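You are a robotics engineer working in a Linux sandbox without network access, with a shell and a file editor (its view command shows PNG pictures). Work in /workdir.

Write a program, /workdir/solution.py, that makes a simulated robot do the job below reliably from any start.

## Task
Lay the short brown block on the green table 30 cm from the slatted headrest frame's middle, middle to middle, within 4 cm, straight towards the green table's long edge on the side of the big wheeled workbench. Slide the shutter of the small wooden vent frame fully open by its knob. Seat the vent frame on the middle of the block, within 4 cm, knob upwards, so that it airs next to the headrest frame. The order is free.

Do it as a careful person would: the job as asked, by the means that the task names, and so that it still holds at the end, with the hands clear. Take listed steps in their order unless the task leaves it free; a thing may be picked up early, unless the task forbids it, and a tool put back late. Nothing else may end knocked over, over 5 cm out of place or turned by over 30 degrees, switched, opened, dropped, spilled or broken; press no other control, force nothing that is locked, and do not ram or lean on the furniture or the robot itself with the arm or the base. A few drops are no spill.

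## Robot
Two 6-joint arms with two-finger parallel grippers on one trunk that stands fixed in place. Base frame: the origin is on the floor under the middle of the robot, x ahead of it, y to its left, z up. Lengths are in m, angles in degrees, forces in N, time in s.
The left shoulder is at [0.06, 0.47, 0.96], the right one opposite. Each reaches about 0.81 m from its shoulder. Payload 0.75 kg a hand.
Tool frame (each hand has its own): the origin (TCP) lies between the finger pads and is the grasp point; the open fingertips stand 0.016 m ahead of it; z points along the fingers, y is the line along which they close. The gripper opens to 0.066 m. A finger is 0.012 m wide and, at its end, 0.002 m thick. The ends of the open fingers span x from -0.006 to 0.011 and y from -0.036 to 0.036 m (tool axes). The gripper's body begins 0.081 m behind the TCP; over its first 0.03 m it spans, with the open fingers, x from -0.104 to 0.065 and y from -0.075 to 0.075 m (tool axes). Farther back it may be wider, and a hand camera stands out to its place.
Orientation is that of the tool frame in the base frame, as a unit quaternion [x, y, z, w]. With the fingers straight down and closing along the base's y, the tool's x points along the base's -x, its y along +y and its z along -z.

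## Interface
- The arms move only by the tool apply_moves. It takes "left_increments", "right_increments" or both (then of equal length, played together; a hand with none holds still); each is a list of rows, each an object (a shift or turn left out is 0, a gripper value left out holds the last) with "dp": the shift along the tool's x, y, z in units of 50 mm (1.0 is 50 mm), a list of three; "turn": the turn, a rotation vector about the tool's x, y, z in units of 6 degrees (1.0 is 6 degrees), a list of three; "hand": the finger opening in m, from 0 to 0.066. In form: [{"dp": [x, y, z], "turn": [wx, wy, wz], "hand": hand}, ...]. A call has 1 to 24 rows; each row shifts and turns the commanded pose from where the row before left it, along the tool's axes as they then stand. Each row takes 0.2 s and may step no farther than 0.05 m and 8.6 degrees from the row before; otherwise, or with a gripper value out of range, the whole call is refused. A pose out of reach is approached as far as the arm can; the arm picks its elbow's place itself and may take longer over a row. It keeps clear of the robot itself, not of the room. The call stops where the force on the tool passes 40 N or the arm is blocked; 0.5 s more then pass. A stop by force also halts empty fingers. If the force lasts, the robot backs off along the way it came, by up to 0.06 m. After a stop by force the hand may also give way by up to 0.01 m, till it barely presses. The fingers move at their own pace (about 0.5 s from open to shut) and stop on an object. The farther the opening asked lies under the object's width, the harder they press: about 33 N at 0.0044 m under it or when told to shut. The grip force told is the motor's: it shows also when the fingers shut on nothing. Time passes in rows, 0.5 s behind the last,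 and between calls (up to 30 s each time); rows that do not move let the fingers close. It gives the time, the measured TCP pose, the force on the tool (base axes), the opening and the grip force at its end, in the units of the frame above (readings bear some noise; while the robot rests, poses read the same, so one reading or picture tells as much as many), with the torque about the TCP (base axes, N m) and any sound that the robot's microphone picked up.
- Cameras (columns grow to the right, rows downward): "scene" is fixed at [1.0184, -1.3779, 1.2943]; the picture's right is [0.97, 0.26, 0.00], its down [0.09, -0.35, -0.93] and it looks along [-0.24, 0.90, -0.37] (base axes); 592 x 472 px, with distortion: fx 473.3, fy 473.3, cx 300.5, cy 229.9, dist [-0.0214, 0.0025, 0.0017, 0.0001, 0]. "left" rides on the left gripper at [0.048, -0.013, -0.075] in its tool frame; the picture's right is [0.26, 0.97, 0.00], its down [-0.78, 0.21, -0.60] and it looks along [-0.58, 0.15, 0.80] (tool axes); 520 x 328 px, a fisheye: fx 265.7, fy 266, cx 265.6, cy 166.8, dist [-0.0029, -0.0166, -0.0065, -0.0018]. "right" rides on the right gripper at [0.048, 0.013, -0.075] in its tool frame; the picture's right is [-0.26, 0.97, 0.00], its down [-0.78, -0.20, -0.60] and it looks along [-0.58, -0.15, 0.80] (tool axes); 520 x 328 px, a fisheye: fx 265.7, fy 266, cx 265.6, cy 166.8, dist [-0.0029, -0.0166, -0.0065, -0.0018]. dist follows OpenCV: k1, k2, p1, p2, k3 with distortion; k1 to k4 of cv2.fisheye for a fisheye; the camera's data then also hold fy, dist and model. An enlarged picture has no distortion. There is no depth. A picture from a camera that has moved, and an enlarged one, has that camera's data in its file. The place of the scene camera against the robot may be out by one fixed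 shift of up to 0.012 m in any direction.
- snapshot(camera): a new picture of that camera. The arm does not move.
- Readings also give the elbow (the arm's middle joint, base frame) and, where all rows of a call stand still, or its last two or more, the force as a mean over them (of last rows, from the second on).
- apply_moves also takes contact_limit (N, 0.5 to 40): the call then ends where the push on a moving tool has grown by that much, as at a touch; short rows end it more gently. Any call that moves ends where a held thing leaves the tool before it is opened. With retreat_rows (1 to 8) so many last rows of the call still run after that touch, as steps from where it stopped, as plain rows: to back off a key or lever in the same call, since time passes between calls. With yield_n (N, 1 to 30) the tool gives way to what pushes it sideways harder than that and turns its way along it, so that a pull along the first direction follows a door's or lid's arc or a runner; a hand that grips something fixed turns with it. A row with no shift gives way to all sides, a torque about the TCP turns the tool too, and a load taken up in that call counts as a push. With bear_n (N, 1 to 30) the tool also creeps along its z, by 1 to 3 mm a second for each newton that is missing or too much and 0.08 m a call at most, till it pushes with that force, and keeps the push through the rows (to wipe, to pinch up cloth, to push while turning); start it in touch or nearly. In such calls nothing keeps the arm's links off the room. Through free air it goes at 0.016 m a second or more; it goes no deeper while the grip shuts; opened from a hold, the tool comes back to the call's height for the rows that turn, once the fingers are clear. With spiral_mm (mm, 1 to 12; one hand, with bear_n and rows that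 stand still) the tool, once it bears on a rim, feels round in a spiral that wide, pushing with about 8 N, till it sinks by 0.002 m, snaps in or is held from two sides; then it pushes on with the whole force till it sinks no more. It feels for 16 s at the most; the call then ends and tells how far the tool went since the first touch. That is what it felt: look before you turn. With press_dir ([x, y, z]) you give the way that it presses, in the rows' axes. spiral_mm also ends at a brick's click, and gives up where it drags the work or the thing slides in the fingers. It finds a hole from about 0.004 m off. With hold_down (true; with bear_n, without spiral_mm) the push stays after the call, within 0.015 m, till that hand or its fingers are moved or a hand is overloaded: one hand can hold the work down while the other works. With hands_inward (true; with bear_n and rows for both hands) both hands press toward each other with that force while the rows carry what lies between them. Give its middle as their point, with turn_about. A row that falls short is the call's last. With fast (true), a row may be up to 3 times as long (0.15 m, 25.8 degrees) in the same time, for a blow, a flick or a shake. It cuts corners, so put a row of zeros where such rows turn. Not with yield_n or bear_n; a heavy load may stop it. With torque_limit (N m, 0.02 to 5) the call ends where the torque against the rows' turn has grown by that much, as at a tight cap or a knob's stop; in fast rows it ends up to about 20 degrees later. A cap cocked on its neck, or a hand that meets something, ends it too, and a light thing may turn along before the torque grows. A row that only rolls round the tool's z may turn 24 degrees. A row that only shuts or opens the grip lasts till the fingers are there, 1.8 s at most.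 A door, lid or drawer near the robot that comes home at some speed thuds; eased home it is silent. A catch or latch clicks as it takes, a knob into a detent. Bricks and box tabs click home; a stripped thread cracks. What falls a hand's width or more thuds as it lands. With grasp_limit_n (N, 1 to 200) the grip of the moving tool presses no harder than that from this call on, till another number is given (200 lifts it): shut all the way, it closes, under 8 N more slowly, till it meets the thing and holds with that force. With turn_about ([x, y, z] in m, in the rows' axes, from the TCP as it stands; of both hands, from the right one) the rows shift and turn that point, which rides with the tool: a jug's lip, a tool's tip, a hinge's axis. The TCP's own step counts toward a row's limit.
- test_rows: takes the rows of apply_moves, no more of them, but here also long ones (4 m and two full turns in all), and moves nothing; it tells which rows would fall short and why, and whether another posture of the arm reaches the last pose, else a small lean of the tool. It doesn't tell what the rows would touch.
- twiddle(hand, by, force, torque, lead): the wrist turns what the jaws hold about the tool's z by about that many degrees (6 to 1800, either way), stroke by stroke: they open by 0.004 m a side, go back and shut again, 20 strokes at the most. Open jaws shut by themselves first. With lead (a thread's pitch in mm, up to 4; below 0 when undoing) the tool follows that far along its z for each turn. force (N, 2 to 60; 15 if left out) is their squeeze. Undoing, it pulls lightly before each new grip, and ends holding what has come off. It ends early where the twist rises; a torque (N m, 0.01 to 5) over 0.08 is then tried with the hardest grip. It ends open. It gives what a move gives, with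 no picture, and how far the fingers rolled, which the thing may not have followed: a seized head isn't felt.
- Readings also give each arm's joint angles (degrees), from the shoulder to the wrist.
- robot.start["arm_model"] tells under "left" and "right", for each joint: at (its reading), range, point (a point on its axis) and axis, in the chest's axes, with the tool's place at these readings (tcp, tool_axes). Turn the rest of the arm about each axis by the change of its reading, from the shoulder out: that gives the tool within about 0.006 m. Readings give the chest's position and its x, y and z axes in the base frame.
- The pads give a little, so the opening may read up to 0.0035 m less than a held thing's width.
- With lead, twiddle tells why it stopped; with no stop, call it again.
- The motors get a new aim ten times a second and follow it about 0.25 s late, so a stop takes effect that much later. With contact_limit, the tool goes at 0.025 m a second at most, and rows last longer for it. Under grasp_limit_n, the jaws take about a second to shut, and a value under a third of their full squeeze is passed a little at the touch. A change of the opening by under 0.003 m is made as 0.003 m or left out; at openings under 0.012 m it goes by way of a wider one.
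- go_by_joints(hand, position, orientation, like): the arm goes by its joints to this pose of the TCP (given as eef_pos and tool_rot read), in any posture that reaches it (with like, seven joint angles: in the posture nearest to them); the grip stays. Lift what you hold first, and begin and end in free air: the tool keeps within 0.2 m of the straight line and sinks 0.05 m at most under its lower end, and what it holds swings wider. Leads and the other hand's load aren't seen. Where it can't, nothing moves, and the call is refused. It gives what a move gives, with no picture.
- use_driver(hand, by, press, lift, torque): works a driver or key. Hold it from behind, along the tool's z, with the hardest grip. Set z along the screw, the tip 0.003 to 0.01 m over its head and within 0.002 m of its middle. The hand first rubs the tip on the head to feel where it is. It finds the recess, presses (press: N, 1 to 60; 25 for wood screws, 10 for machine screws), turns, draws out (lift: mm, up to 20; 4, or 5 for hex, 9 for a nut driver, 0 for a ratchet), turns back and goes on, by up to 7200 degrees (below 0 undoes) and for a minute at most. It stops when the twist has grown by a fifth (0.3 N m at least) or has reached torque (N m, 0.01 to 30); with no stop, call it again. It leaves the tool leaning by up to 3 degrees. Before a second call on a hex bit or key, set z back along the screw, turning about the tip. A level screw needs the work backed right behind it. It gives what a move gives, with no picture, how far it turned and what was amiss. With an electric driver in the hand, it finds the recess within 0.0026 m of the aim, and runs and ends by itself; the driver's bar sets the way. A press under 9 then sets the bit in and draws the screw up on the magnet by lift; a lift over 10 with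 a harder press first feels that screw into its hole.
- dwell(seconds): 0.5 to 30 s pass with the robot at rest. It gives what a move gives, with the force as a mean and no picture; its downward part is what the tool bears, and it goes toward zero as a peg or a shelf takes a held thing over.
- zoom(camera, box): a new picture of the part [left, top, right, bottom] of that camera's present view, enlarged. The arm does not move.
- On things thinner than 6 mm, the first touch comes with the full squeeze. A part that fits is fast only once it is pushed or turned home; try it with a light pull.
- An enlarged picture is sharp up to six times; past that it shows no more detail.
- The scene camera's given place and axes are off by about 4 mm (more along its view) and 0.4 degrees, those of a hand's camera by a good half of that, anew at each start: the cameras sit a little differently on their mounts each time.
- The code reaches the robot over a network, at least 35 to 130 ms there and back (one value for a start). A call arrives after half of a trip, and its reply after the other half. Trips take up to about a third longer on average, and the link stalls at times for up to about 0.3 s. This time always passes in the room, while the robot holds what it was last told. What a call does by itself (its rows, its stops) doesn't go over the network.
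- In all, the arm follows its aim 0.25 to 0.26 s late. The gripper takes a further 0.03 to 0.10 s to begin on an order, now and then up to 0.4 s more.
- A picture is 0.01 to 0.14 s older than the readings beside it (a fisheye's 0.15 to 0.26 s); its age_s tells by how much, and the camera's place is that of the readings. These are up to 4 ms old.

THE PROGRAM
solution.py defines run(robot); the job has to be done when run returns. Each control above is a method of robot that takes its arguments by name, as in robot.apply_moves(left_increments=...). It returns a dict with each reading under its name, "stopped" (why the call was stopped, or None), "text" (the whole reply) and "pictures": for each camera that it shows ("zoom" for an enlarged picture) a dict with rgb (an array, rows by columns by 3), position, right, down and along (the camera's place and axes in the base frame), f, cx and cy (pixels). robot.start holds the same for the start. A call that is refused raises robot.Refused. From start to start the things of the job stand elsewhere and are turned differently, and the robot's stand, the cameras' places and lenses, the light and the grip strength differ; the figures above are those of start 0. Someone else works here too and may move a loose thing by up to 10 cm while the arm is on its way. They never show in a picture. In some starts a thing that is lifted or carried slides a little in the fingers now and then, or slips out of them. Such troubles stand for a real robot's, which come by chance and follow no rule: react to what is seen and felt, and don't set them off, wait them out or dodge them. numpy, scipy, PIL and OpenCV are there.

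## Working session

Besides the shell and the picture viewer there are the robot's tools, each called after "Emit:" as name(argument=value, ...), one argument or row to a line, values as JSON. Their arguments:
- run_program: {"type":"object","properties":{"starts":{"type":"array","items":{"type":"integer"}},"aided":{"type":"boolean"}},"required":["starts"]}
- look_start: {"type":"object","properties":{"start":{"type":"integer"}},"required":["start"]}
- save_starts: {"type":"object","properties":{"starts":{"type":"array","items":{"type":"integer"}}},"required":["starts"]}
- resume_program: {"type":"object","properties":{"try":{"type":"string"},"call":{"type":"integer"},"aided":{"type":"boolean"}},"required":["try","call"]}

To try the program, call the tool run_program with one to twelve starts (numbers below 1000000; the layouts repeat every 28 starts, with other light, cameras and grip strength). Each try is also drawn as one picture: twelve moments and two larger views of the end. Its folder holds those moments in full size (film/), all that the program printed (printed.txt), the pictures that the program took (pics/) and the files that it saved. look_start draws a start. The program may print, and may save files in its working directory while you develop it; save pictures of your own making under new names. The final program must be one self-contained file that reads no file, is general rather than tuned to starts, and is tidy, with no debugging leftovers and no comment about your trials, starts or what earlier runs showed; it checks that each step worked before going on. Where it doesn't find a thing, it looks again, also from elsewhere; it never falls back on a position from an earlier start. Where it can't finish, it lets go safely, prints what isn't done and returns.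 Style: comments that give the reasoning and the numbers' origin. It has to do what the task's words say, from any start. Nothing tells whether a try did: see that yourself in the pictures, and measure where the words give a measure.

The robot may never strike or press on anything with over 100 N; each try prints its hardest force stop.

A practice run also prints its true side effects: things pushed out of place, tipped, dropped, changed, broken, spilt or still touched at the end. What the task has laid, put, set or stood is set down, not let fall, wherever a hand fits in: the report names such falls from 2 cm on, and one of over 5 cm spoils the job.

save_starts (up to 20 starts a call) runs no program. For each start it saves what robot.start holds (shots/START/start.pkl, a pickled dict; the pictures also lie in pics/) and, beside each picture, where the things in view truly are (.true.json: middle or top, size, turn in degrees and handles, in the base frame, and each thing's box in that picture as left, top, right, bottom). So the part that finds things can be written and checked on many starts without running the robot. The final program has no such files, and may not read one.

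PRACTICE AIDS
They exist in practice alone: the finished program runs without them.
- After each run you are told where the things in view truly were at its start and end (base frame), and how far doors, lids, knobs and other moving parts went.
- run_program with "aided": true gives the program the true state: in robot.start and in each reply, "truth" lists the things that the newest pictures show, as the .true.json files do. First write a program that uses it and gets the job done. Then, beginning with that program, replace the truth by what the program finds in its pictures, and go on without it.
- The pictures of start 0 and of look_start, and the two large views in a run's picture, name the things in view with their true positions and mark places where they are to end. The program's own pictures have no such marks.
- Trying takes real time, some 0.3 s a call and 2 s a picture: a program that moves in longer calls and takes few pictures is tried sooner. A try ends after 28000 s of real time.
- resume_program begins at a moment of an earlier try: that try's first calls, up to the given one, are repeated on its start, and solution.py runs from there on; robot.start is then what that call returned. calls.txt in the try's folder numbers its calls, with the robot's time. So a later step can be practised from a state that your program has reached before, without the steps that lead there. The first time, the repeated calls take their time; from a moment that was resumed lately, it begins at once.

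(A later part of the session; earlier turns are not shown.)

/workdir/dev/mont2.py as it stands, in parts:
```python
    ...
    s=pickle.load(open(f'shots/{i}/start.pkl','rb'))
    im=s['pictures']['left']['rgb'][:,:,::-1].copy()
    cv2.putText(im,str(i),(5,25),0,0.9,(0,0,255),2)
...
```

View /workdir/view/a.png

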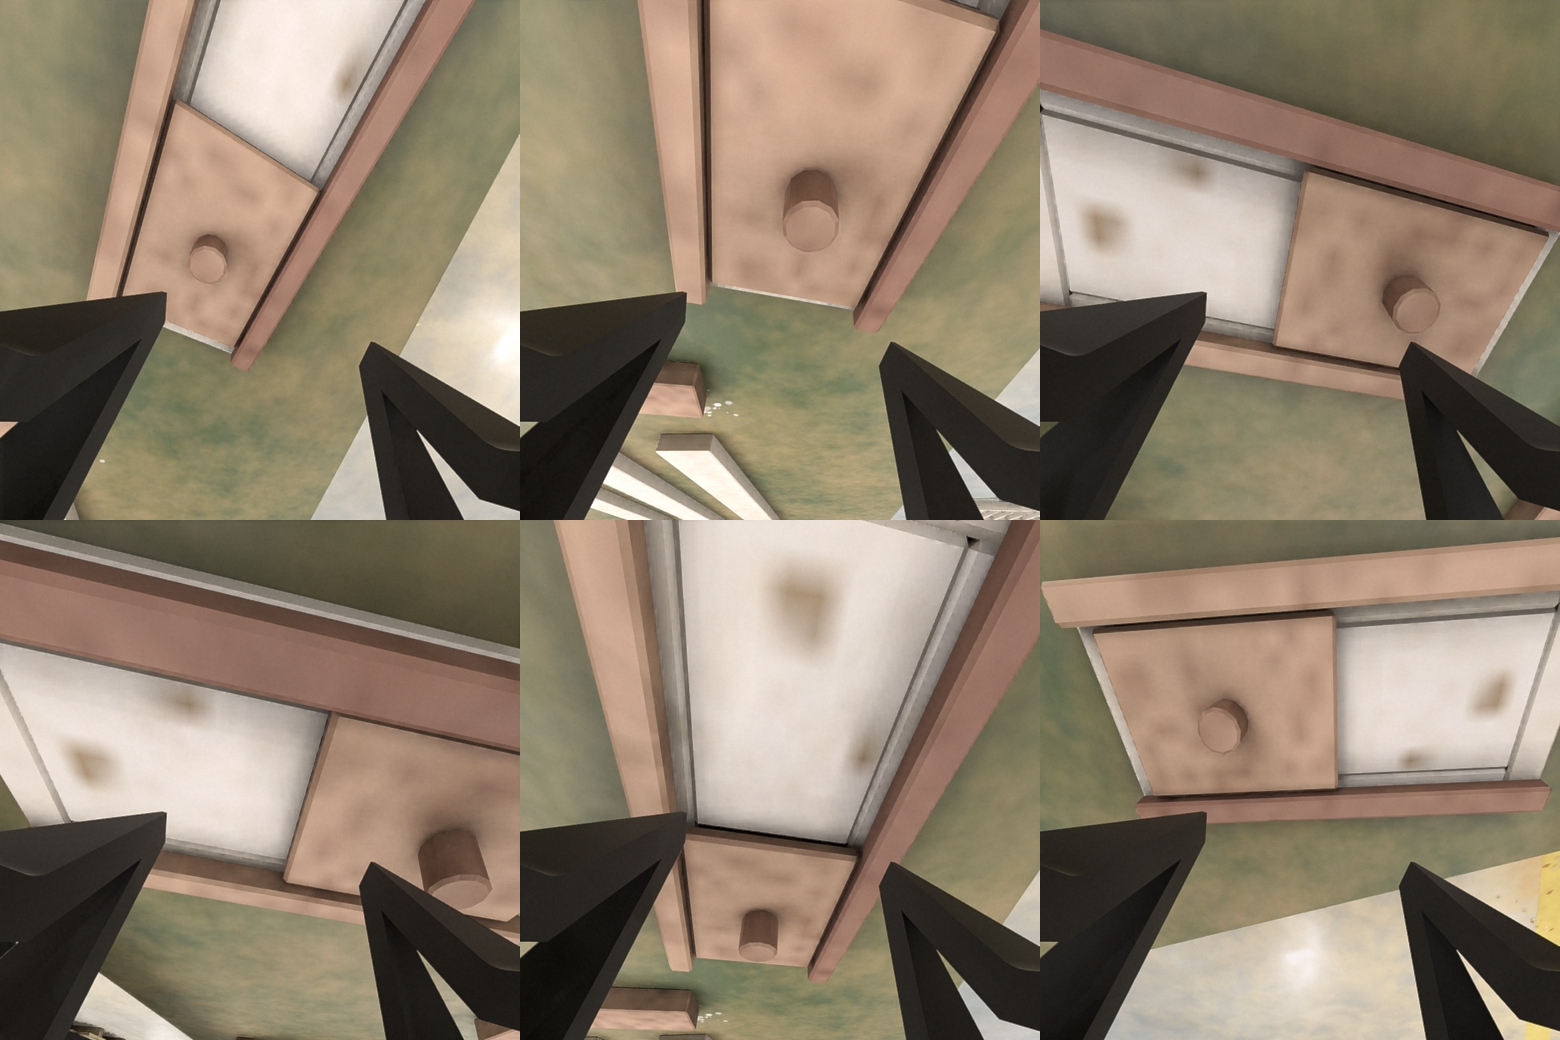

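View /workdir/view/b.png

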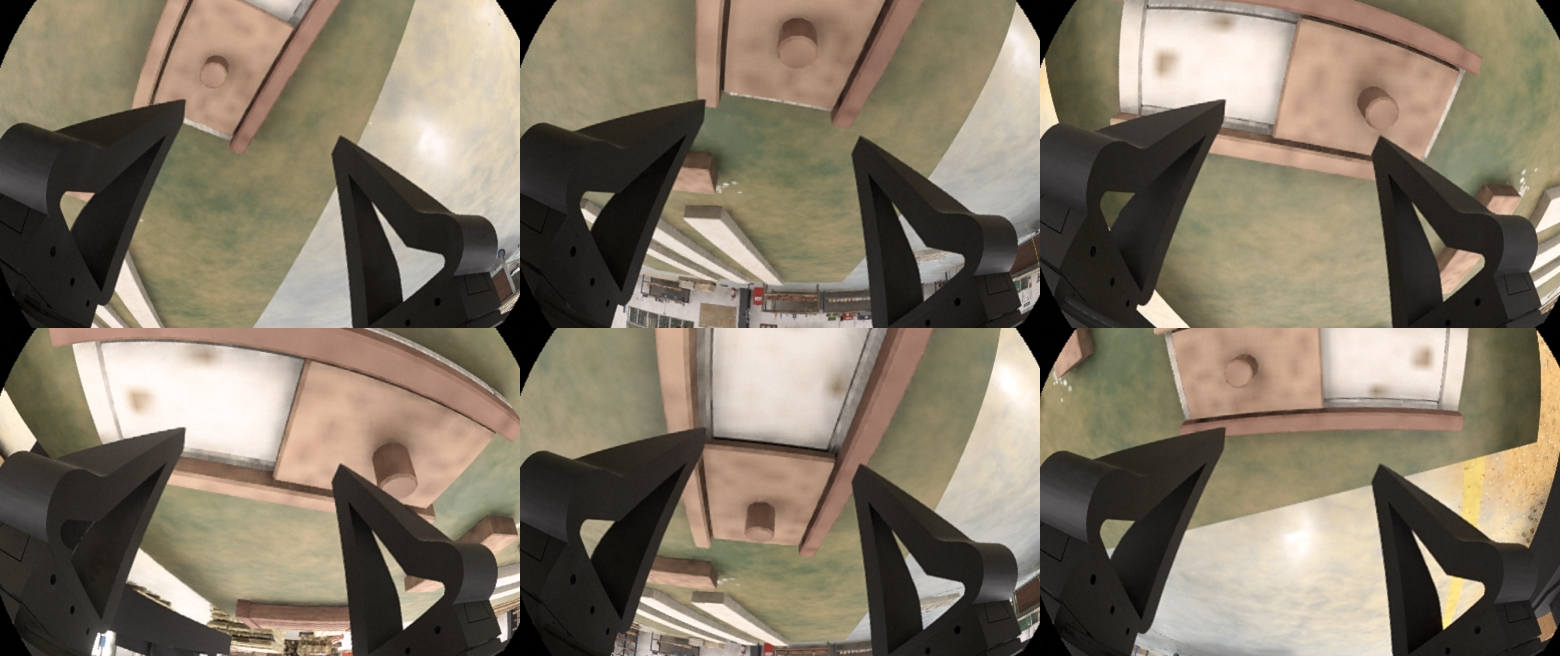

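View /workdir/runs/006_start0/pics/001_zoom.png

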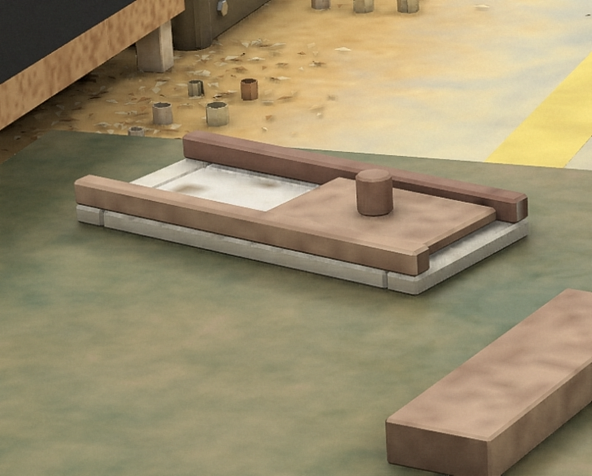

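```bash
cd /workdir; cat > dev/common.py <<'E'
import pickle,json,glob,numpy as np,cv2,sys
def load(i):
    s=pickle.load(open(f'/workdir/shots/{i}/start.pkl','rb'))
    t={}
    for c in ('scene','left','right'):
        for th in json.load(open(f'/workdir/shots/{i}/pics/000_{c}.true.json'))['things']: t[th['name']]=th
    return s,t
def proj(p,X):
    A=np.array([p['right'],p['down'],p['along']]); q=(X-p['position'])@A.T
    m=p.get('model')
    if m=='fisheye':
        r=np.hypot(q[...,0],q[...,1]); th=np.arctan2(r,q[...,2]); k=p['dist']
        td=th*(1+k[0]*th**2+k[1]*th**4+k[2]*th**6+k[3]*th**8)
        x,y=q[...,0]/r*td,q[...,1]/r*td
    else:
        x,y=q[...,0]/q[...,2],q[...,1]/q[...,2]
        if m=='radial':
            k1,k2,p1,p2,k3=p['dist']; r2=x*x+y*y; g=1+k1*r2+k2*r2**2+k3*r2**3
            x,y=x*g+2*p1*x*y+p2*(r2+2*x*x),y*g+p1*(r2+2*y*y)+2*p2*x*y
    return np.stack([p['f']*x+p['cx'],p.get('fy',p['f'])*y+p['cy']],-1)
E
cat > dev/ortho.py <<'E'
from common import *
ims=[];ch=[]
xs=np.arange(1.3,0.0,-0.005); ys=np.arange(0.7,-1.0,-0.005)
X=np.stack([*np.meshgrid(xs,ys,indexing='ij'),np.full((len(xs),len(ys)),0.715)],-1)
for i in range(28):
    s,t=load(i); p=s['pictures']['scene']
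    uv=proj(p,X).astype(np.float32)
    print(i,p['model'],s['pictures']['left']['model'],s['pictures']['left']['f'],s['pictures']['right']['f'])
    o=cv2.remap(p['rgb'],uv[...,0],uv[...,1],cv2.INTER_LINEAR)
    l=np.log(cv2.GaussianBlur(o.astype(np.float32),(0,0),0.8)+4)
    a=l[...,0]-l[...,1]; b=l[...,1]-l[...,2]
    w=a-0.5*b
    ch.append(np.clip(128+w*400,0,255).astype(np.uint8))
    o=o[:,:,::-1].copy(); cv2.putText(o,str(i),(5,25),0,0.9,(0,0,255),2); ims.append(o)
ims+= [ims[0]*0]*2; ch+=[ch[0]*0]*2
cv2.imwrite('../view/a.png',np.vstack([np.hstack(ims[k:k+6]) for k in range(0,30,6)]))
cv2.imwrite('../view/b.png',np.vstack([np.hstack(ch[k:k+6]) for k in range(0,30,6)]))
E
cd dev; python3 ortho.py | head -8
```

```text
0 radial fisheye 265.7 265.7
1 radial fisheye 265.7 265.7
2 radial fisheye 265.7 265.7
3 radial fisheye 265.7 265.7
4 radial fisheye 265.7 265.7
5 radial fisheye 265.7 265.7
6 radial fisheye 265.7 265.7
7 radial fisheye 265.7 265.7
```

View /workdir/view/b.png

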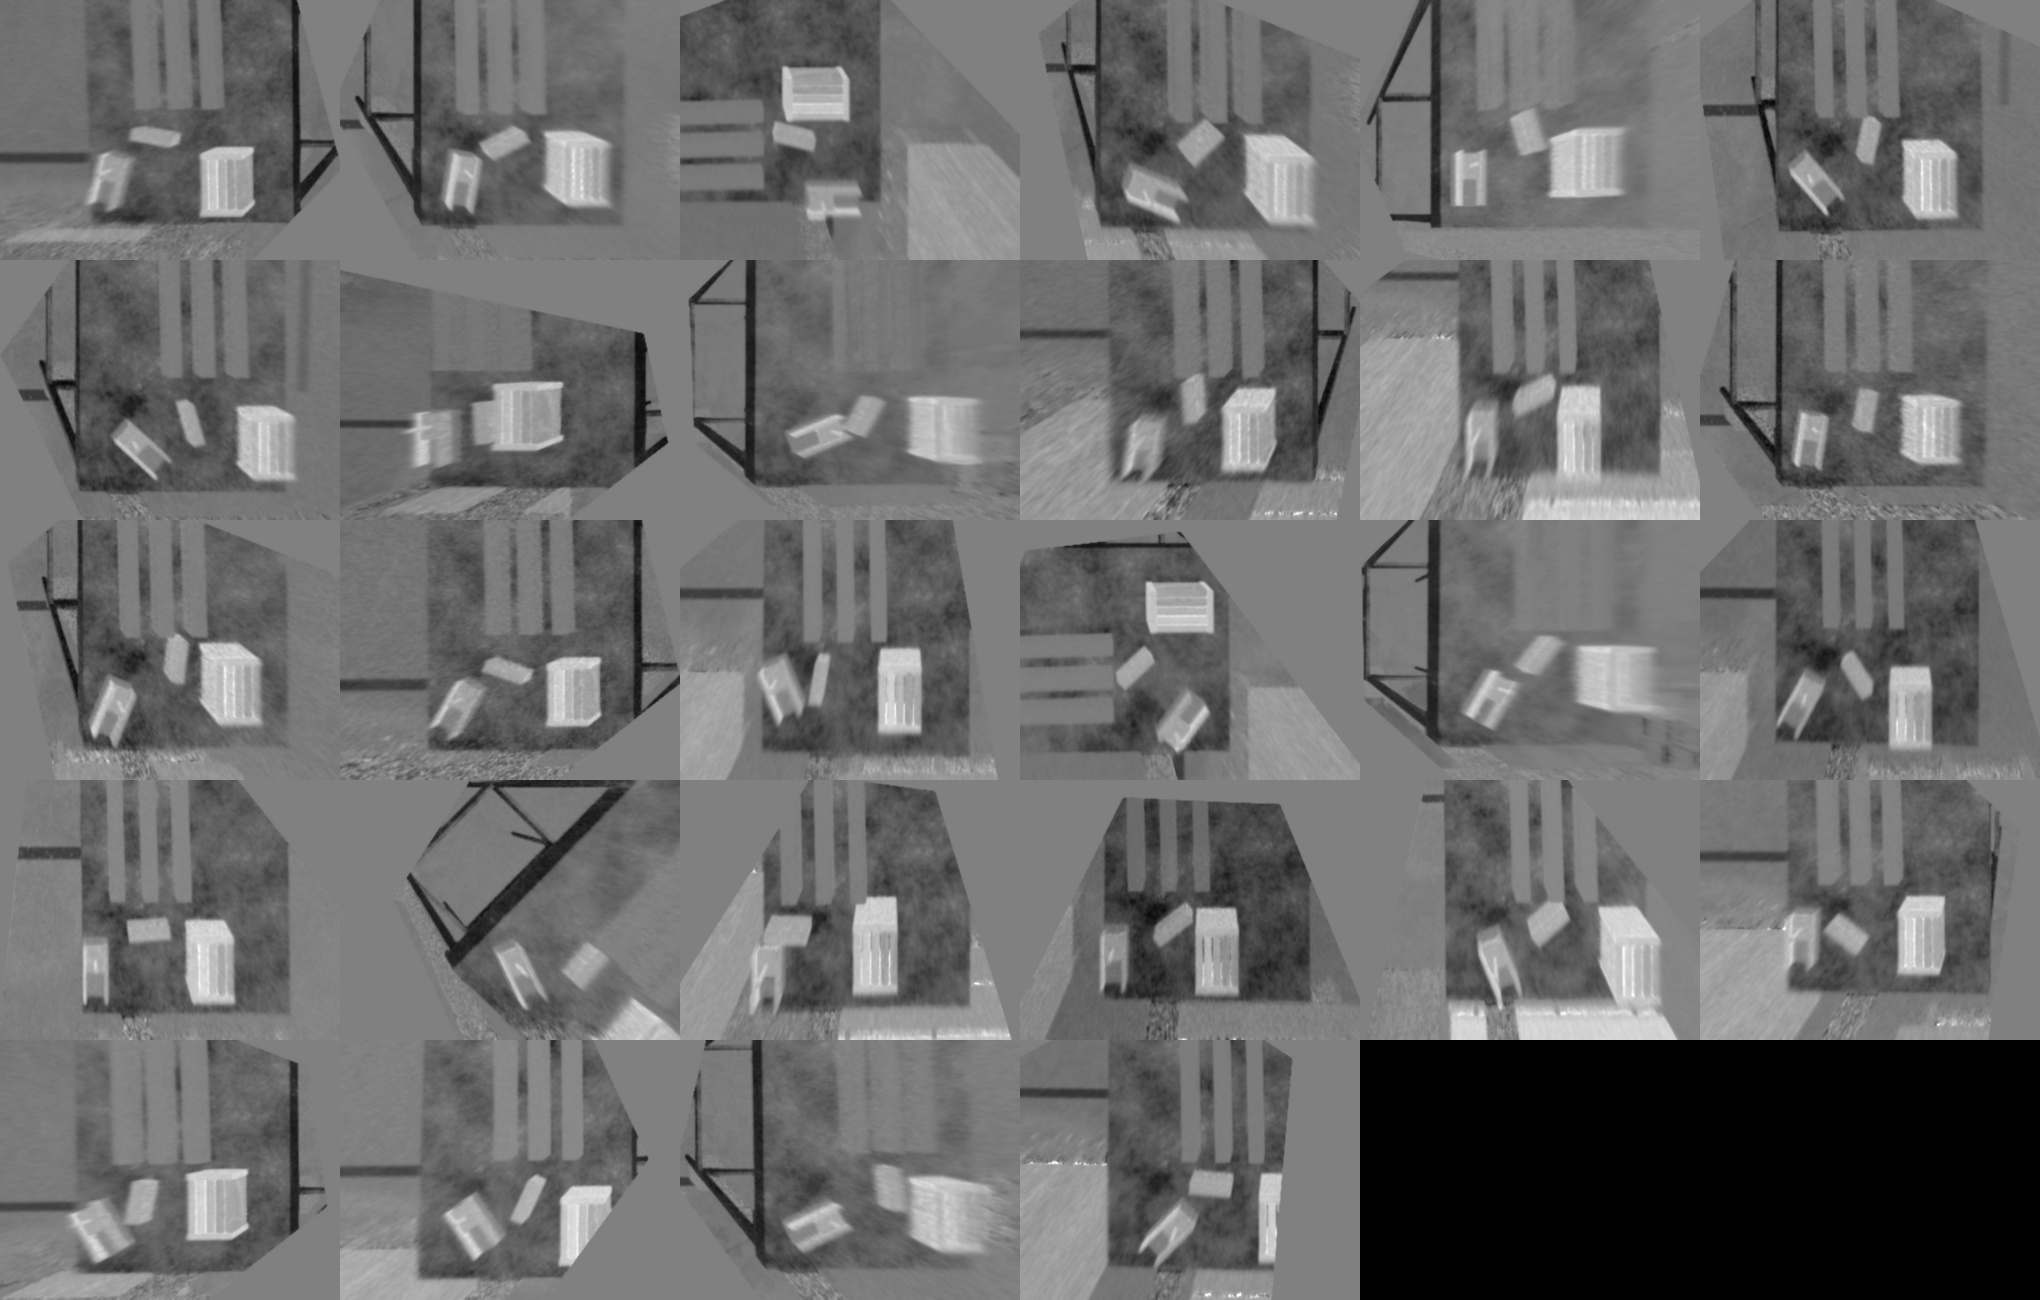

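```bash
cd /workdir; cat > dev/exlib.py <<'E'
import numpy as np, pickle, cv2
from scipy.spatial.transform import Rotation as Ro
np.set_printoptions(precision=4,suppress=True,linewidth=150)
DOWN=Ro.from_matrix(np.diag([-1,1,-1.]))
def ori(yaw,tilt=0,roll=0): return Ro.from_euler('z',yaw,degrees=True)*Ro.from_euler('y',-tilt,degrees=True)*DOWN*Ro.from_euler('z',roll,degrees=True)
LOG=[]
class A:
    def __init__(s,robot,h):
        s.robot=robot; s.h=h; s.r=robot.start; s.p,s.R=s.pose()
    def pose(s): return np.array(s.r[s.h+'_eef_pos']), Ro.from_quat(s.r[s.h+'_tool_rot'])
    def go(s,p1,R1=None,hand=None,step=0.03,turn=6,tag='',still=0,**kw):
        p1=np.array(p1,float); R1=s.R if R1 is None else R1
        rv=(s.R.inv()*R1).as_rotvec()
        n=int(max(1,np.ceil(np.linalg.norm(p1-s.p)/step),np.ceil(np.degrees(np.linalg.norm(rv))/turn)))
        rs=[]
        for i in range(n):
            R=s.R*Ro.from_rotvec(rv*i/n)
            d={'dp':list(R.inv().apply((p1-s.p)/n)/0.05),'turn':list(np.degrees(rv/n)/6)}
            if hand is not None: d['hand']=hand
            rs.append(d)
        rs+=[{'dp':[0,0,0]}]*still
        while rs:
            s.r=s.robot.apply_moves(**{s.h+'_increments':rs[:24]},**kw); rs=rs[24:]
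            if s.r['stopped']: break
        s.p,s.R=p1,R1
        s.show(tag)
    def show(s,tag):
        pm,Rm=s.pose(); r=s.r
        print(tag,'t',r['t'],'cmd',s.p,'err mm',((pm-s.p)*1000).round(1),np.degrees((Rm*s.R.inv()).as_rotvec()).round(1),'F',r[s.h+'_force'],'gap',r[s.h+'_finger_gap'],r[s.h+'_finger_force'],r['stopped'] or '')
        extra=[l for l in r['text'].split('\n') if not l.startswith(('left','right','chest','t:'))]
        if extra: print('    ',extra)
    def snap(s,cam=None,tag=''):
        r=s.robot.snapshot(camera=cam or s.h); LOG.append((tag,r,dict(s.r))); return r
    def truth(s):
        r=s.robot.snapshot(camera='scene')
        t={x['name']:x for x in r['truth']}
        print('   TRUTH',[(k[:8],v['centre'],v.get('yaw'),v.get('tilt'),v.get('now')) for k,v in t.items() if 'centre' in v and k!='cabin headrest'])
        return t
E
cat dev/exlib.py > solution.py; cat >> solution.py <<'E'
def run(robot):
    L=A(robot,'left'); R=A(robot,'right')
    k=np.array([0.443,0.12,0.736]); ax=np.array([-0.961,0.276,0])
    L.go(k+[0,0,0.06],ori(-16),tag='above')
    L.go(L.p,tag='zero'); L.go(L.p,still=5,tag='zero5')
    for i in range(6): L.go(L.p+[0,0.001,0],tag='y+')
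    for i in range(8): L.go(L.p+[0,-0.001,0],tag='y-')
    for i in range(6): L.go(L.p+[0.002,0,0],tag='x+')
    for i in range(6): L.go(L.p+[-0.002,0,0],tag='x-')
    L.go(k+[0,0,0.04],tag='above'); L.snap()
    L.go(k+[0,0,-0.03],step=0.005,contact_limit=6,tag='down'); L.snap()
    L.p,L.R=L.pose()
    L.go(L.p,tag='zero')
    L.go(L.p+[0,0,0.004],tag='up'); L.snap()
    L.go(L.p,hand=0,tag='close'); L.snap(); L.truth()
    for i in range(4):
        L.go(L.p+ax*0.033,step=0.008,tag='slide'); L.truth()
    L.snap()
    L.go(L.p+[0,0,0.05],step=0.01,tag='lift'); L.truth(); L.snap()
    robot.zoom(camera='scene',box=[185,170,285,250])
    L.go(L.p+[0.05,-0.1,0],step=0.01,tag='move'); L.truth(); L.snap()
    L.go(L.p+[0,0,-0.07],step=0.005,contact_limit=6,tag='down'); L.truth()
    L.p,L.R=L.pose()
    L.go(L.p,hand=0.066,tag='open'); L.go(L.p+[0,0,0.1],tag='up'); L.truth()
    L.go([0.35,0.35,0.9])
    b=np.array([0.603,-0.086,0.725])+0.07*np.array([np.cos(np.radians(-101)),np.sin(np.radians(-101)),0])
    R.go([0.45,-0.3,0.9],ori(30,20),tag='via')
    O=ori(31,25); z=O.apply([0,0,1])
    R.go(b+[0,0,0.03]-0.016*z,O,hand=0.0,tag='above'); R.snap()
    R.go(R.p+[0,0,-0.06],step=0.005,contact_limit=5,tag='down'); R.snap()
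    R.p,R.R=R.pose()
    R.go(R.p+[0,0,-0.005],tag='press'); R.truth()
    for i in range(4):
        R.go(R.p+[-0.026,-0.015,0],step=0.006,tag='drag'); R.truth()
    R.snap()
    R.go(R.p+[0,0,0.1],tag='up')
    pickle.dump(LOG,open('log.pkl','wb'))
E
```

```text
(no output)
```

Emit:
run_program(
  starts=[0],
  aided=true,
)

```text
start 0: the program ran to its end; ended at 67 s after 78 calls; force stops 0; side effects: none; picture: runs/007_start0/film.png
truly, at the start (base frame, m): seasoned sample middle [0.603, -0.086, 0.712], turned -101.0 degrees; green steel table top [0.874, -0.225, 0.7], turned 180.0 degrees; second vent shutter middle [0.443, 0.12, 0.719], slid to 0.0 (shut 0.0, open 0.115); sliding vent middle [0.387, 0.137, 0.714], turned 164.0 degrees; cabin headrest middle [0.393, -0.456, 0.722], turned 180.0 degrees
truly, at the end (base frame, m): seasoned sample middle [0.528, -0.151, 0.712], turned -115.0 degrees; green steel table top [0.874, -0.225, 0.7], turned 180.0 degrees; second vent shutter middle [0.371, 0.057, 0.719], slid to 0.0914 (shut 0.0, open 0.115); sliding vent middle [0.403, 0.048, 0.714], turned 164.0 degrees; cabin headrest middle [0.393, -0.456, 0.722], turned 180.0 degrees
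truly, parts that move: second vent shutter slides from 0 (shut) to 115 (open) mm: 0 at the start, 0 to 91.4 on the way, 91.4 at the end
ed', [0.603, -0.086, 0.712], -101.0, 0, None), ('second v', [0.371, 0.057, 0.719], None, None, 0.0914), ('sliding ', [0.403, 0.048, 0.714], 164.0, 0, None)]
 t 49.3 cmd [0.35 0.35 0.9 ] err mm [-0.2 -3.  -0.1] [-0.4  0.7  0. ] F [12.4, -6.3, -1.6] gap 0.0659 0.1 
via t 53.0 cmd [ 0.45 -0.3   0.9 ] err mm [-2.9 -5.6 -0.6] [-1.1  0.2 -0.2] F [-12.0, -6.0, 1.0] gap 0.0659 0.0 
above t 55.2 cmd [ 0.5838 -0.1582  0.7695] err mm [-2.1 -7.8 -2.4] [-1.5  0.1  0. ] F [-17.8, -11.2, 4.6] gap 0.0 25.9 
down t 57.4 cmd [ 0.5838 -0.1582  0.7095] err mm [ 2.6 -4.7 34.3] [-1.1 -0.4  0.1] F [9.0, 4.7, -1.1] gap 0.0 26.2 stopped in row 8 (right hand): the force on the tool changed by as much as was asked; the commanded pose now lies on the row's line, as far along as the tool got
     ["stopped in row 8 (right hand): the force on the tool changed by as much as was asked; the commanded pose now lies on the row's line, as far along as the tool got"]
press t 58.2 cmd [ 0.5864 -0.1629  0.7388] err mm [0. 0. 5.] [-0.1 -0.1  0.1] F [4.6, 2.1, 1.8] gap 0.0 26.1 
   TRUTH [('seasoned', [0.606, -0.084, 0.712], -100.0, 0, None), ('second v', [0.371, 0.057, 0.719], None, None, 0.0914), ('sliding ', [0.403, 0.048, 0.714], 164.0, 0, None)]
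drag t 60.0 cmd [ 0.5604 -0.1779  0.7388] err mm [2.9 1.4 4.8] [-0.  -0.4  0.1] F [18.8, 10.8, -0.5] gap 0.0 25.8 
   TRUTH [('seasoned', [0.589, -0.1, 0.712], -104.0, 0, None), ('second v', [0.371, 0.057, 0.719], None, None, 0.0914), ('sliding ', [0.403, 0.048, 0.714], 164.0, 0, None)]
drag t 61.8 cmd [ 0.5344 -0.1929  0.7388] err mm [2.5 0.7 4.9] [-0.1 -0.3  0.1] F [16.6, 10.6, -1.2] gap 0.0 26.0 
   TRUTH [('seasoned', [0.569, -0.117, 0.712], -108.0, 0, None), ('second v', [0.371, 0.057, 0.719], None, None, 0.0914), ('sliding ', [0.403, 0.048, 0.714], 164.0, 0, None)]
drag t 63.6 cmd [ 0.5084 -0.2079  0.7388] err mm [3.8 1.3 4.9] [-0.  -0.4 -0. ] F [16.3, 9.2, -1.2] gap 0.0 26.1 
   TRUTH [('seasoned', [0.55, -0.133, 0.712], -112.0, 0, None), ('second v', [0.371, 0.057, 0.719], None, None, 0.0914), ('sliding ', [0.403, 0.048, 0.714], 164.0, 0, None)]
drag t 65.5 cmd [ 0.4824 -0.2229  0.7388] err mm [3.6 1.4 4.8] [-0.  -0.3 -0. ] F [15.1, 7.2, -2.3] gap 0.0 25.7 
   TRUTH [('seasoned', [0.529, -0.15, 0.712], -115.0, 0, None), ('second v', [0.371, 0.057, 0.719], None, None, 0.0914), ('sliding ', [0.403, 0.048, 0.714], 164.0, 0, None)]
up t 66.9 cmd [ 0.4824 -0.2229  0.8388] err mm [-5.9 -3.5 -9.1] [-1.1  1.5 -0.2] F [-3.1, -1.1, -8.6] gap 0.0 25.8
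```

```bash
cd /workdir; cat $(ls -d runs/* | tail -1)/printed.txt | cut -c1-220
```

```text
above t 1.8 cmd [0.443 0.12  0.796] err mm [-0.1  1.6  4.7] [ 0.1 -0.2  0.6] F [-12.4, 11.1, 3.8] gap 0.0659 0.0 
zero t 2.5 cmd [0.443 0.12  0.796] err mm [0.2 1.1 3.7] [-0.  -0.2  0.3] F [-13.0, 12.0, 3.9] gap 0.0659 0.0 
zero5 t 4.3 cmd [0.443 0.12  0.796] err mm [0.5 0.8 3.8] [-0.  -0.3  0.3] F [-12.4, 10.3, 3.4] gap 0.0659 0.1 
y+ t 5.0 cmd [0.443 0.121 0.796] err mm [ 0.6 -0.3  3.8] [-0.  -0.3  0.3] F [-10.3, 8.8, 3.2] gap 0.0659 0.1 
y+ t 5.8 cmd [0.443 0.122 0.796] err mm [ 0.7 -1.3  3.7] [-0.  -0.3  0.1] F [-3.4, 2.3, 2.9] gap 0.0659 0.0 
y+ t 6.5 cmd [0.443 0.123 0.796] err mm [ 0.9 -1.2  2.2] [-0.  -0.3  0.1] F [4.4, -5.3, 3.3] gap 0.0659 0.1 
y+ t 7.3 cmd [0.443 0.124 0.796] err mm [ 1.1 -1.4  2.2] [-0.  -0.2  0.1] F [3.6, -3.5, 2.9] gap 0.0659 0.0 
y+ t 8.1 cmd [0.443 0.125 0.796] err mm [ 1.  -0.6  0.8] [ 0.2 -0.   0.1] F [6.7, -6.9, 1.5] gap 0.0659 0.0 
y+ t 8.8 cmd [0.443 0.126 0.796] err mm [ 0.4 -0.5 -0.4] [0.2 0.1 0.1] F [6.7, -6.5, 1.3] gap 0.0659 0.0 
y- t 9.6 cmd [0.443 0.125 0.796] err mm [ 0.4  0.6 -0.5] [0.2 0.1 0.1] F [1.2, -1.6, 0.9] gap 0.0659 0.0 
y- t 10.3 cmd [0.443 0.124 0.796] err mm [ 0.4  1.6 -0.5] [0.2 0.1 0.1] F [-6.4, 4.7, -0.5] gap 0.0659 0.0 
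y- t 11.1 cmd [0.443 0.123 0.796] err mm [ 0.8  2.2 -0.1] [ 0.2 -0.   0.1] F [-10.5, 10.7, 0.2] gap 0.0659 0.1 
y- t 11.9 cmd [0.443 0.122 0.796] err mm [1.3 1.6 1.4] [ 0.1 -0.1  0. ] F [-12.3, 11.1, 1.1] gap 0.0659 0.0 
y- t 12.6 cmd [0.443 0.121 0.796] err mm [1.  1.  2.6] [ 0.1 -0.2  0. ] F [-12.1, 11.6, 2.3] gap 0.0659 0.0 
y- t 13.4 cmd [0.443 0.12  0.796] err mm [1.6 1.1 3.8] [-0.  -0.2  0. ] F [-13.4, 13.2, 2.4] gap 0.0659 0.0 
y- t 14.1 cmd [0.443 0.119 0.796] err mm [2.6 1.  4.5] [-0.2 -0.4  0. ] F [-13.6, 12.4, 2.8] gap 0.0659 0.0 
y- t 14.9 cmd [0.443 0.118 0.796] err mm [2.6 1.4 5.2] [-0.2 -0.4  0. ] F [-14.0, 13.3, 1.7] gap 0.0659 0.1 
x+ t 15.7 cmd [0.445 0.118 0.796] err mm [0.8 1.1 4.8] [-0.2 -0.4  0. ] F [-14.8, 13.0, 1.9] gap 0.0659 0.1 
x+ t 16.4 cmd [0.447 0.118 0.796] err mm [0.1 0.2 4.1] [-0.2 -0.4  0.1] F [-15.4, 13.7, 2.1] gap 0.0659 0.1 
x+ t 17.2 cmd [0.449 0.118 0.796] err mm [-0.2 -0.3  4.9] [-0.2 -0.4  0.1] F [-14.6, 13.6, 2.0] gap 0.0659 0.1 
x+ t 17.9 cmd [0.451 0.118 0.796] err mm [-0.3 -0.7  4.9] [-0.2 -0.4  0.1] F [-15.3, 13.7, 2.1] gap 0.0659 0.1 
x+ t 18.7 cmd [0.453 0.118 0.796] err mm [-0.3 -1.1  4.4] [-0.1 -0.5  0.1] F [-15.4, 13.6, 2.2] gap 0.0659 0.0 
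x+ t 19.4 cmd [0.455 0.118 0.796] err mm [-0.2 -0.9  4.8] [-0.1 -0.5  0.1] F [-15.2, 13.8, 1.8] gap 0.0659 0.1 
x- t 20.2 cmd [0.453 0.118 0.796] err mm [ 2.  -0.1  4.3] [-0.1 -0.5  0.1] F [-4.6, 3.4, 2.5] gap 0.0659 0.0 
x- t 20.9 cmd [0.451 0.118 0.796] err mm [2.4 0.8 1.8] [ 0.1 -0.1  0.1] F [7.7, -5.8, 1.3] gap 0.0659 0.0 
x- t 21.7 cmd [0.449 0.118 0.796] err mm [ 1.8  0.5 -0.4] [0.2 0.1 0. ] F [7.6, -5.8, 2.2] gap 0.0659 0.1 
x- t 22.5 cmd [0.447 0.118 0.796] err mm [ 1.8  1.4 -2.7] [0.4 0.2 0. ] F [9.0, -8.6, -0.4] gap 0.0659 0.1 
x- t 23.2 cmd [0.445 0.118 0.796] err mm [ 0.8  2.9 -6.3] [0.6 0.5 0. ] F [12.8, -10.1, -1.0] gap 0.0659 0.0 
x- t 24.0 cmd [0.443 0.118 0.796] err mm [ 0.8  2.7 -7.8] [0.8 0.6 0. ] F [12.2, -10.9, -1.9] gap 0.0659 0.1 
above t 24.7 cmd [0.443 0.12  0.776] err mm [ 3.4 -2.   8.3] [-0.4 -0.6  0. ] F [2.5, -2.8, 4.2] gap 0.0659 0.1 
down t 27.1 cmd [0.443 0.12  0.706] err mm [ 0.4  1.2 39. ] [ 0.3 -0.   0. ] F [5.2, -3.6, -5.8] gap 0.0659 0.1 stopped in row 9 (left hand): the force on the tool changed by as much as was asked; the commanded pose now 
     ["stopped in row 9 (left hand): the force on the tool changed by as much as was asked; the commanded pose now lies on the row's line, as far along as the tool got"]
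zero t 27.9 cmd [0.4434 0.1212 0.745 ] err mm [-0.4  0.3 -0.2] [0.1 0.1 0. ] F [10.5, -8.8, -5.0] gap 0.0659 0.1 
up t 28.7 cmd [0.4434 0.1212 0.749 ] err mm [-1.7  1.3 -4.6] [0.4 0.3 0. ] F [12.2, -11.1, -7.1] gap 0.0659 0.1 
close t 29.9 cmd [0.4434 0.1212 0.749 ] err mm [-3.7  2.2 -3.7] [0.6 1.  0. ] F [-6.0, 5.4, -0.5] gap 0.0213 32.8 
   TRUTH [('seasoned', [0.603, -0.086, 0.712], -101.0, 0, None), ('second v', [0.442, 0.124, 0.72], None, None, 0.0008), ('sliding ', [0.387, 0.14, 0.715], 164.0, 1, None)]
slide t 31.6 cmd [0.4117 0.1303 0.749 ] err mm [-2.1  2.6 -3.6] [0.7 1.1 0.2] F [13.7, -13.4, -2.1] gap 0.0213 32.7 
   TRUTH [('seasoned', [0.603, -0.086, 0.712], -101.0, 0, None), ('second v', [0.412, 0.134, 0.72], None, None, 0.0323), ('sliding ', [0.387, 0.141, 0.715], 164.0, 1, None)]
slide t 33.2 cmd [0.38   0.1394 0.749 ] err mm [-0.6  2.7 -3.8] [0.8 1.  0.2] F [12.9, -11.6, -2.6] gap 0.0213 33.0 
   TRUTH [('seasoned', [0.603, -0.086, 0.712], -101.0, 0, None), ('second v', [0.382, 0.143, 0.72], None, None, 0.0636), ('sliding ', [0.387, 0.141, 0.715], 164.0, 1, None)]
slide t 34.8 cmd [0.3483 0.1485 0.749 ] err mm [-0.6  3.5 -3.6] [1.1 1.  0.2] F [11.1, -12.4, -3.0] gap 0.0213 33.1 
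   TRUTH [('seasoned', [0.603, -0.086, 0.712], -101.0, 0, None), ('second v', [0.35, 0.153, 0.72], None, None, 0.0894), ('sliding ', [0.38, 0.144, 0.715], 164.0, 1, None)]
slide t 36.4 cmd [0.3165 0.1576 0.749 ] err mm [-0.8  3.  -3.6] [1.3 1.  0.1] F [10.5, -10.9, -5.1] gap 0.0211 33.3 
   TRUTH [('seasoned', [0.603, -0.086, 0.712], -101.0, 0, None), ('second v', [0.318, 0.162, 0.72], None, None, 0.0905), ('sliding ', [0.349, 0.152, 0.715], 163.0, 1, None)]
lift t 38.3 cmd [0.3165 0.1576 0.799 ] err mm [-2.8  4.2 -5.5] [1.5 0.9 0. ] F [1.7, -0.3, -12.3] gap 0.0211 32.5 
   TRUTH [('seasoned', [0.603, -0.086, 0.712], -101.0, 0, None), ('second v', [0.317, 0.163, 0.768], None, None, 0.0905), ('sliding ', [0.348, 0.154, 0.763], 164.0, 2, None)]
move t 41.5 cmd [0.3665 0.0576 0.799 ] err mm [1.8 1.9 9.4] [-0.3 -0.4 -0.1] F [-11.5, 15.8, 0.4] gap 0.0211 33.1 
   TRUTH [('seasoned', [0.603, -0.086, 0.712], -101.0, 0, None), ('second v', [0.372, 0.06, 0.782], None, None, 0.0905), ('sliding ', [0.404, 0.051, 0.779], 164.0, 2, None)]
down t 44.1 cmd [0.3665 0.0576 0.729 ] err mm [ 1.  -0.  43.6] [ 0.2 -0.   0. ] F [-4.9, 7.6, -2.8] gap 0.0211 33.1 stopped in row 9 (left hand): the force on the tool changed by as much as was asked; the commanded pose 
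     ["stopped in row 9 (left hand): the force on the tool changed by as much as was asked; the commanded pose now lies on the row's line, as far along as the tool got"]
   TRUTH [('seasoned', [0.603, -0.086, 0.712], -101.0, 0, None), ('second v', [0.371, 0.058, 0.747], None, None, 0.0905), ('sliding ', [0.402, 0.05, 0.743], 164.0, 2, None)]
open t 45.3 cmd [0.3675 0.0576 0.7726] err mm [-0.9  1.   0.1] [0.3 0.2 0. ] F [-5.2, 8.1, -2.2] gap 0.0659 0.0 
up t 46.7 cmd [0.3675 0.0576 0.8726] err mm [ -2.4   3.8 -12.8] [1.3 1.  0.1] F [0.3, 0.4, -8.7] gap 0.0659 0.1 
   TRUTH [('seasoned', [0.603, -0.086, 0.712], -101.0, 0, None), ('second v', [0.371, 0.057, 0.719], None, None, 0.0914), ('sliding ', [0.403, 0.048, 0.714], 164.0, 0, None)]
 t 49.3 cmd [0.35 0.35 0.9 ] err mm [-0.2 -3.  -0.1] [-0.4  0.7  0. ] F [12.4, -6.3, -1.6] gap 0.0659 0.1 
via t 53.0 cmd [ 0.45 -0.3   0.9 ] err mm [-2.9 -5.6 -0.6] [-1.1  0.2 -0.2] F [-12.0, -6.0, 1.0] gap 0.0659 0.0 
above t 55.2 cmd [ 0.5838 -0.1582  0.7695] err mm [-2.1 -7.8 -2.4] [-1.5  0.1  0. ] F [-17.8, -11.2, 4.6] gap 0.0 25.9 
down t 57.4 cmd [ 0.5838 -0.1582  0.7095] err mm [ 2.6 -4.7 34.3] [-1.1 -0.4  0.1] F [9.0, 4.7, -1.1] gap 0.0 26.2 stopped in row 8 (right hand): the force on the tool changed by as much as was asked; the commanded pose 
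     ["stopped in row 8 (right hand): the force on the tool changed by as much as was asked; the commanded pose now lies on the row's line, as far along as the tool got"]
press t 58.2 cmd [ 0.5864 -0.1629  0.7388] err mm [0. 0. 5.] [-0.1 -0.1  0.1] F [4.6, 2.1, 1.8] gap 0.0 26.1 
   TRUTH [('seasoned', [0.606, -0.084, 0.712], -100.0, 0, None), ('second v', [0.371, 0.057, 0.719], None, None, 0.0914), ('sliding ', [0.403, 0.048, 0.714], 164.0, 0, None)]
drag t 60.0 cmd [ 0.5604 -0.1779  0.7388] err mm [2.9 1.4 4.8] [-0.  -0.4  0.1] F [18.8, 10.8, -0.5] gap 0.0 25.8 
   TRUTH [('seasoned', [0.589, -0.1, 0.712], -104.0, 0, None), ('second v', [0.371, 0.057, 0.719], None, None, 0.0914), ('sliding ', [0.403, 0.048, 0.714], 164.0, 0, None)]
drag t 61.8 cmd [ 0.5344 -0.1929  0.7388] err mm [2.5 0.7 4.9] [-0.1 -0.3  0.1] F [16.6, 10.6, -1.2] gap 0.0 26.0 
   TRUTH [('seasoned', [0.569, -0.117, 0.712], -108.0, 0, None), ('second v', [0.371, 0.057, 0.719], None, None, 0.0914), ('sliding ', [0.403, 0.048, 0.714], 164.0, 0, None)]
drag t 63.6 cmd [ 0.5084 -0.2079  0.7388] err mm [3.8 1.3 4.9] [-0.  -0.4 -0. ] F [16.3, 9.2, -1.2] gap 0.0 26.1 
   TRUTH [('seasoned', [0.55, -0.133, 0.712], -112.0, 0, None), ('second v', [0.371, 0.057, 0.719], None, None, 0.0914), ('sliding ', [0.403, 0.048, 0.714], 164.0, 0, None)]
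drag t 65.5 cmd [ 0.4824 -0.2229  0.7388] err mm [3.6 1.4 4.8] [-0.  -0.3 -0. ] F [15.1, 7.2, -2.3] gap 0.0 25.7 
   TRUTH [('seasoned', [0.529, -0.15, 0.712], -115.0, 0, None), ('second v', [0.371, 0.057, 0.719], None, None, 0.0914), ('sliding ', [0.403, 0.048, 0.714], 164.0, 0, None)]
up t 66.9 cmd [ 0.4824 -0.2229  0.8388] err mm [-5.9 -3.5 -9.1] [-1.1  1.5 -0.2] F [-3.1, -1.1, -8.6] gap 0.0 25.8 
```

```bash
cd /workdir; cat dev/exlib.py > solution.py; cat >> solution.py <<'E'
def run(robot):
    L=A(robot,'left'); R=A(robot,'right')
    t={x['name']:x for x in robot.start['truth']}
    k=np.array(t['second vent shutter']['handles'][0]); y=t['sliding vent']['yaw']; ax=np.array([np.cos(np.radians(y)),np.sin(np.radians(y)),0])
    L.go(k+[0,0,0.06],ori(y-180 if y>0 else y+180),tag='above')
    L.go(k+[0,0,0.008],step=0.01,tag='down')
    L.go(L.p,hand=0,tag='close'); L.snap(); L.truth()
    L.go(L.p+[0,0,-0.015],step=0.005,tag='press'); L.truth()
    for d in (0.04,0.03,0.01,0.01,0.01,0.01,0.005,0.005,0.005,0.005):
        L.go(L.p+ax*d,step=0.008,tag='slide'); L.truth()
    L.snap()
    L.go(L.p+[0,0,0.015],step=0.005,tag='unpress'); L.truth()
    L.go(L.p,hand=0.066,tag='open'); L.go(L.p+[0,0,0.1],tag='up'); L.truth(); L.snap()
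    robot.zoom(camera='left',box=[110,0,410,200])
    pickle.dump(LOG,open('log.pkl','wb'))
E
```

```text
(no output)
```

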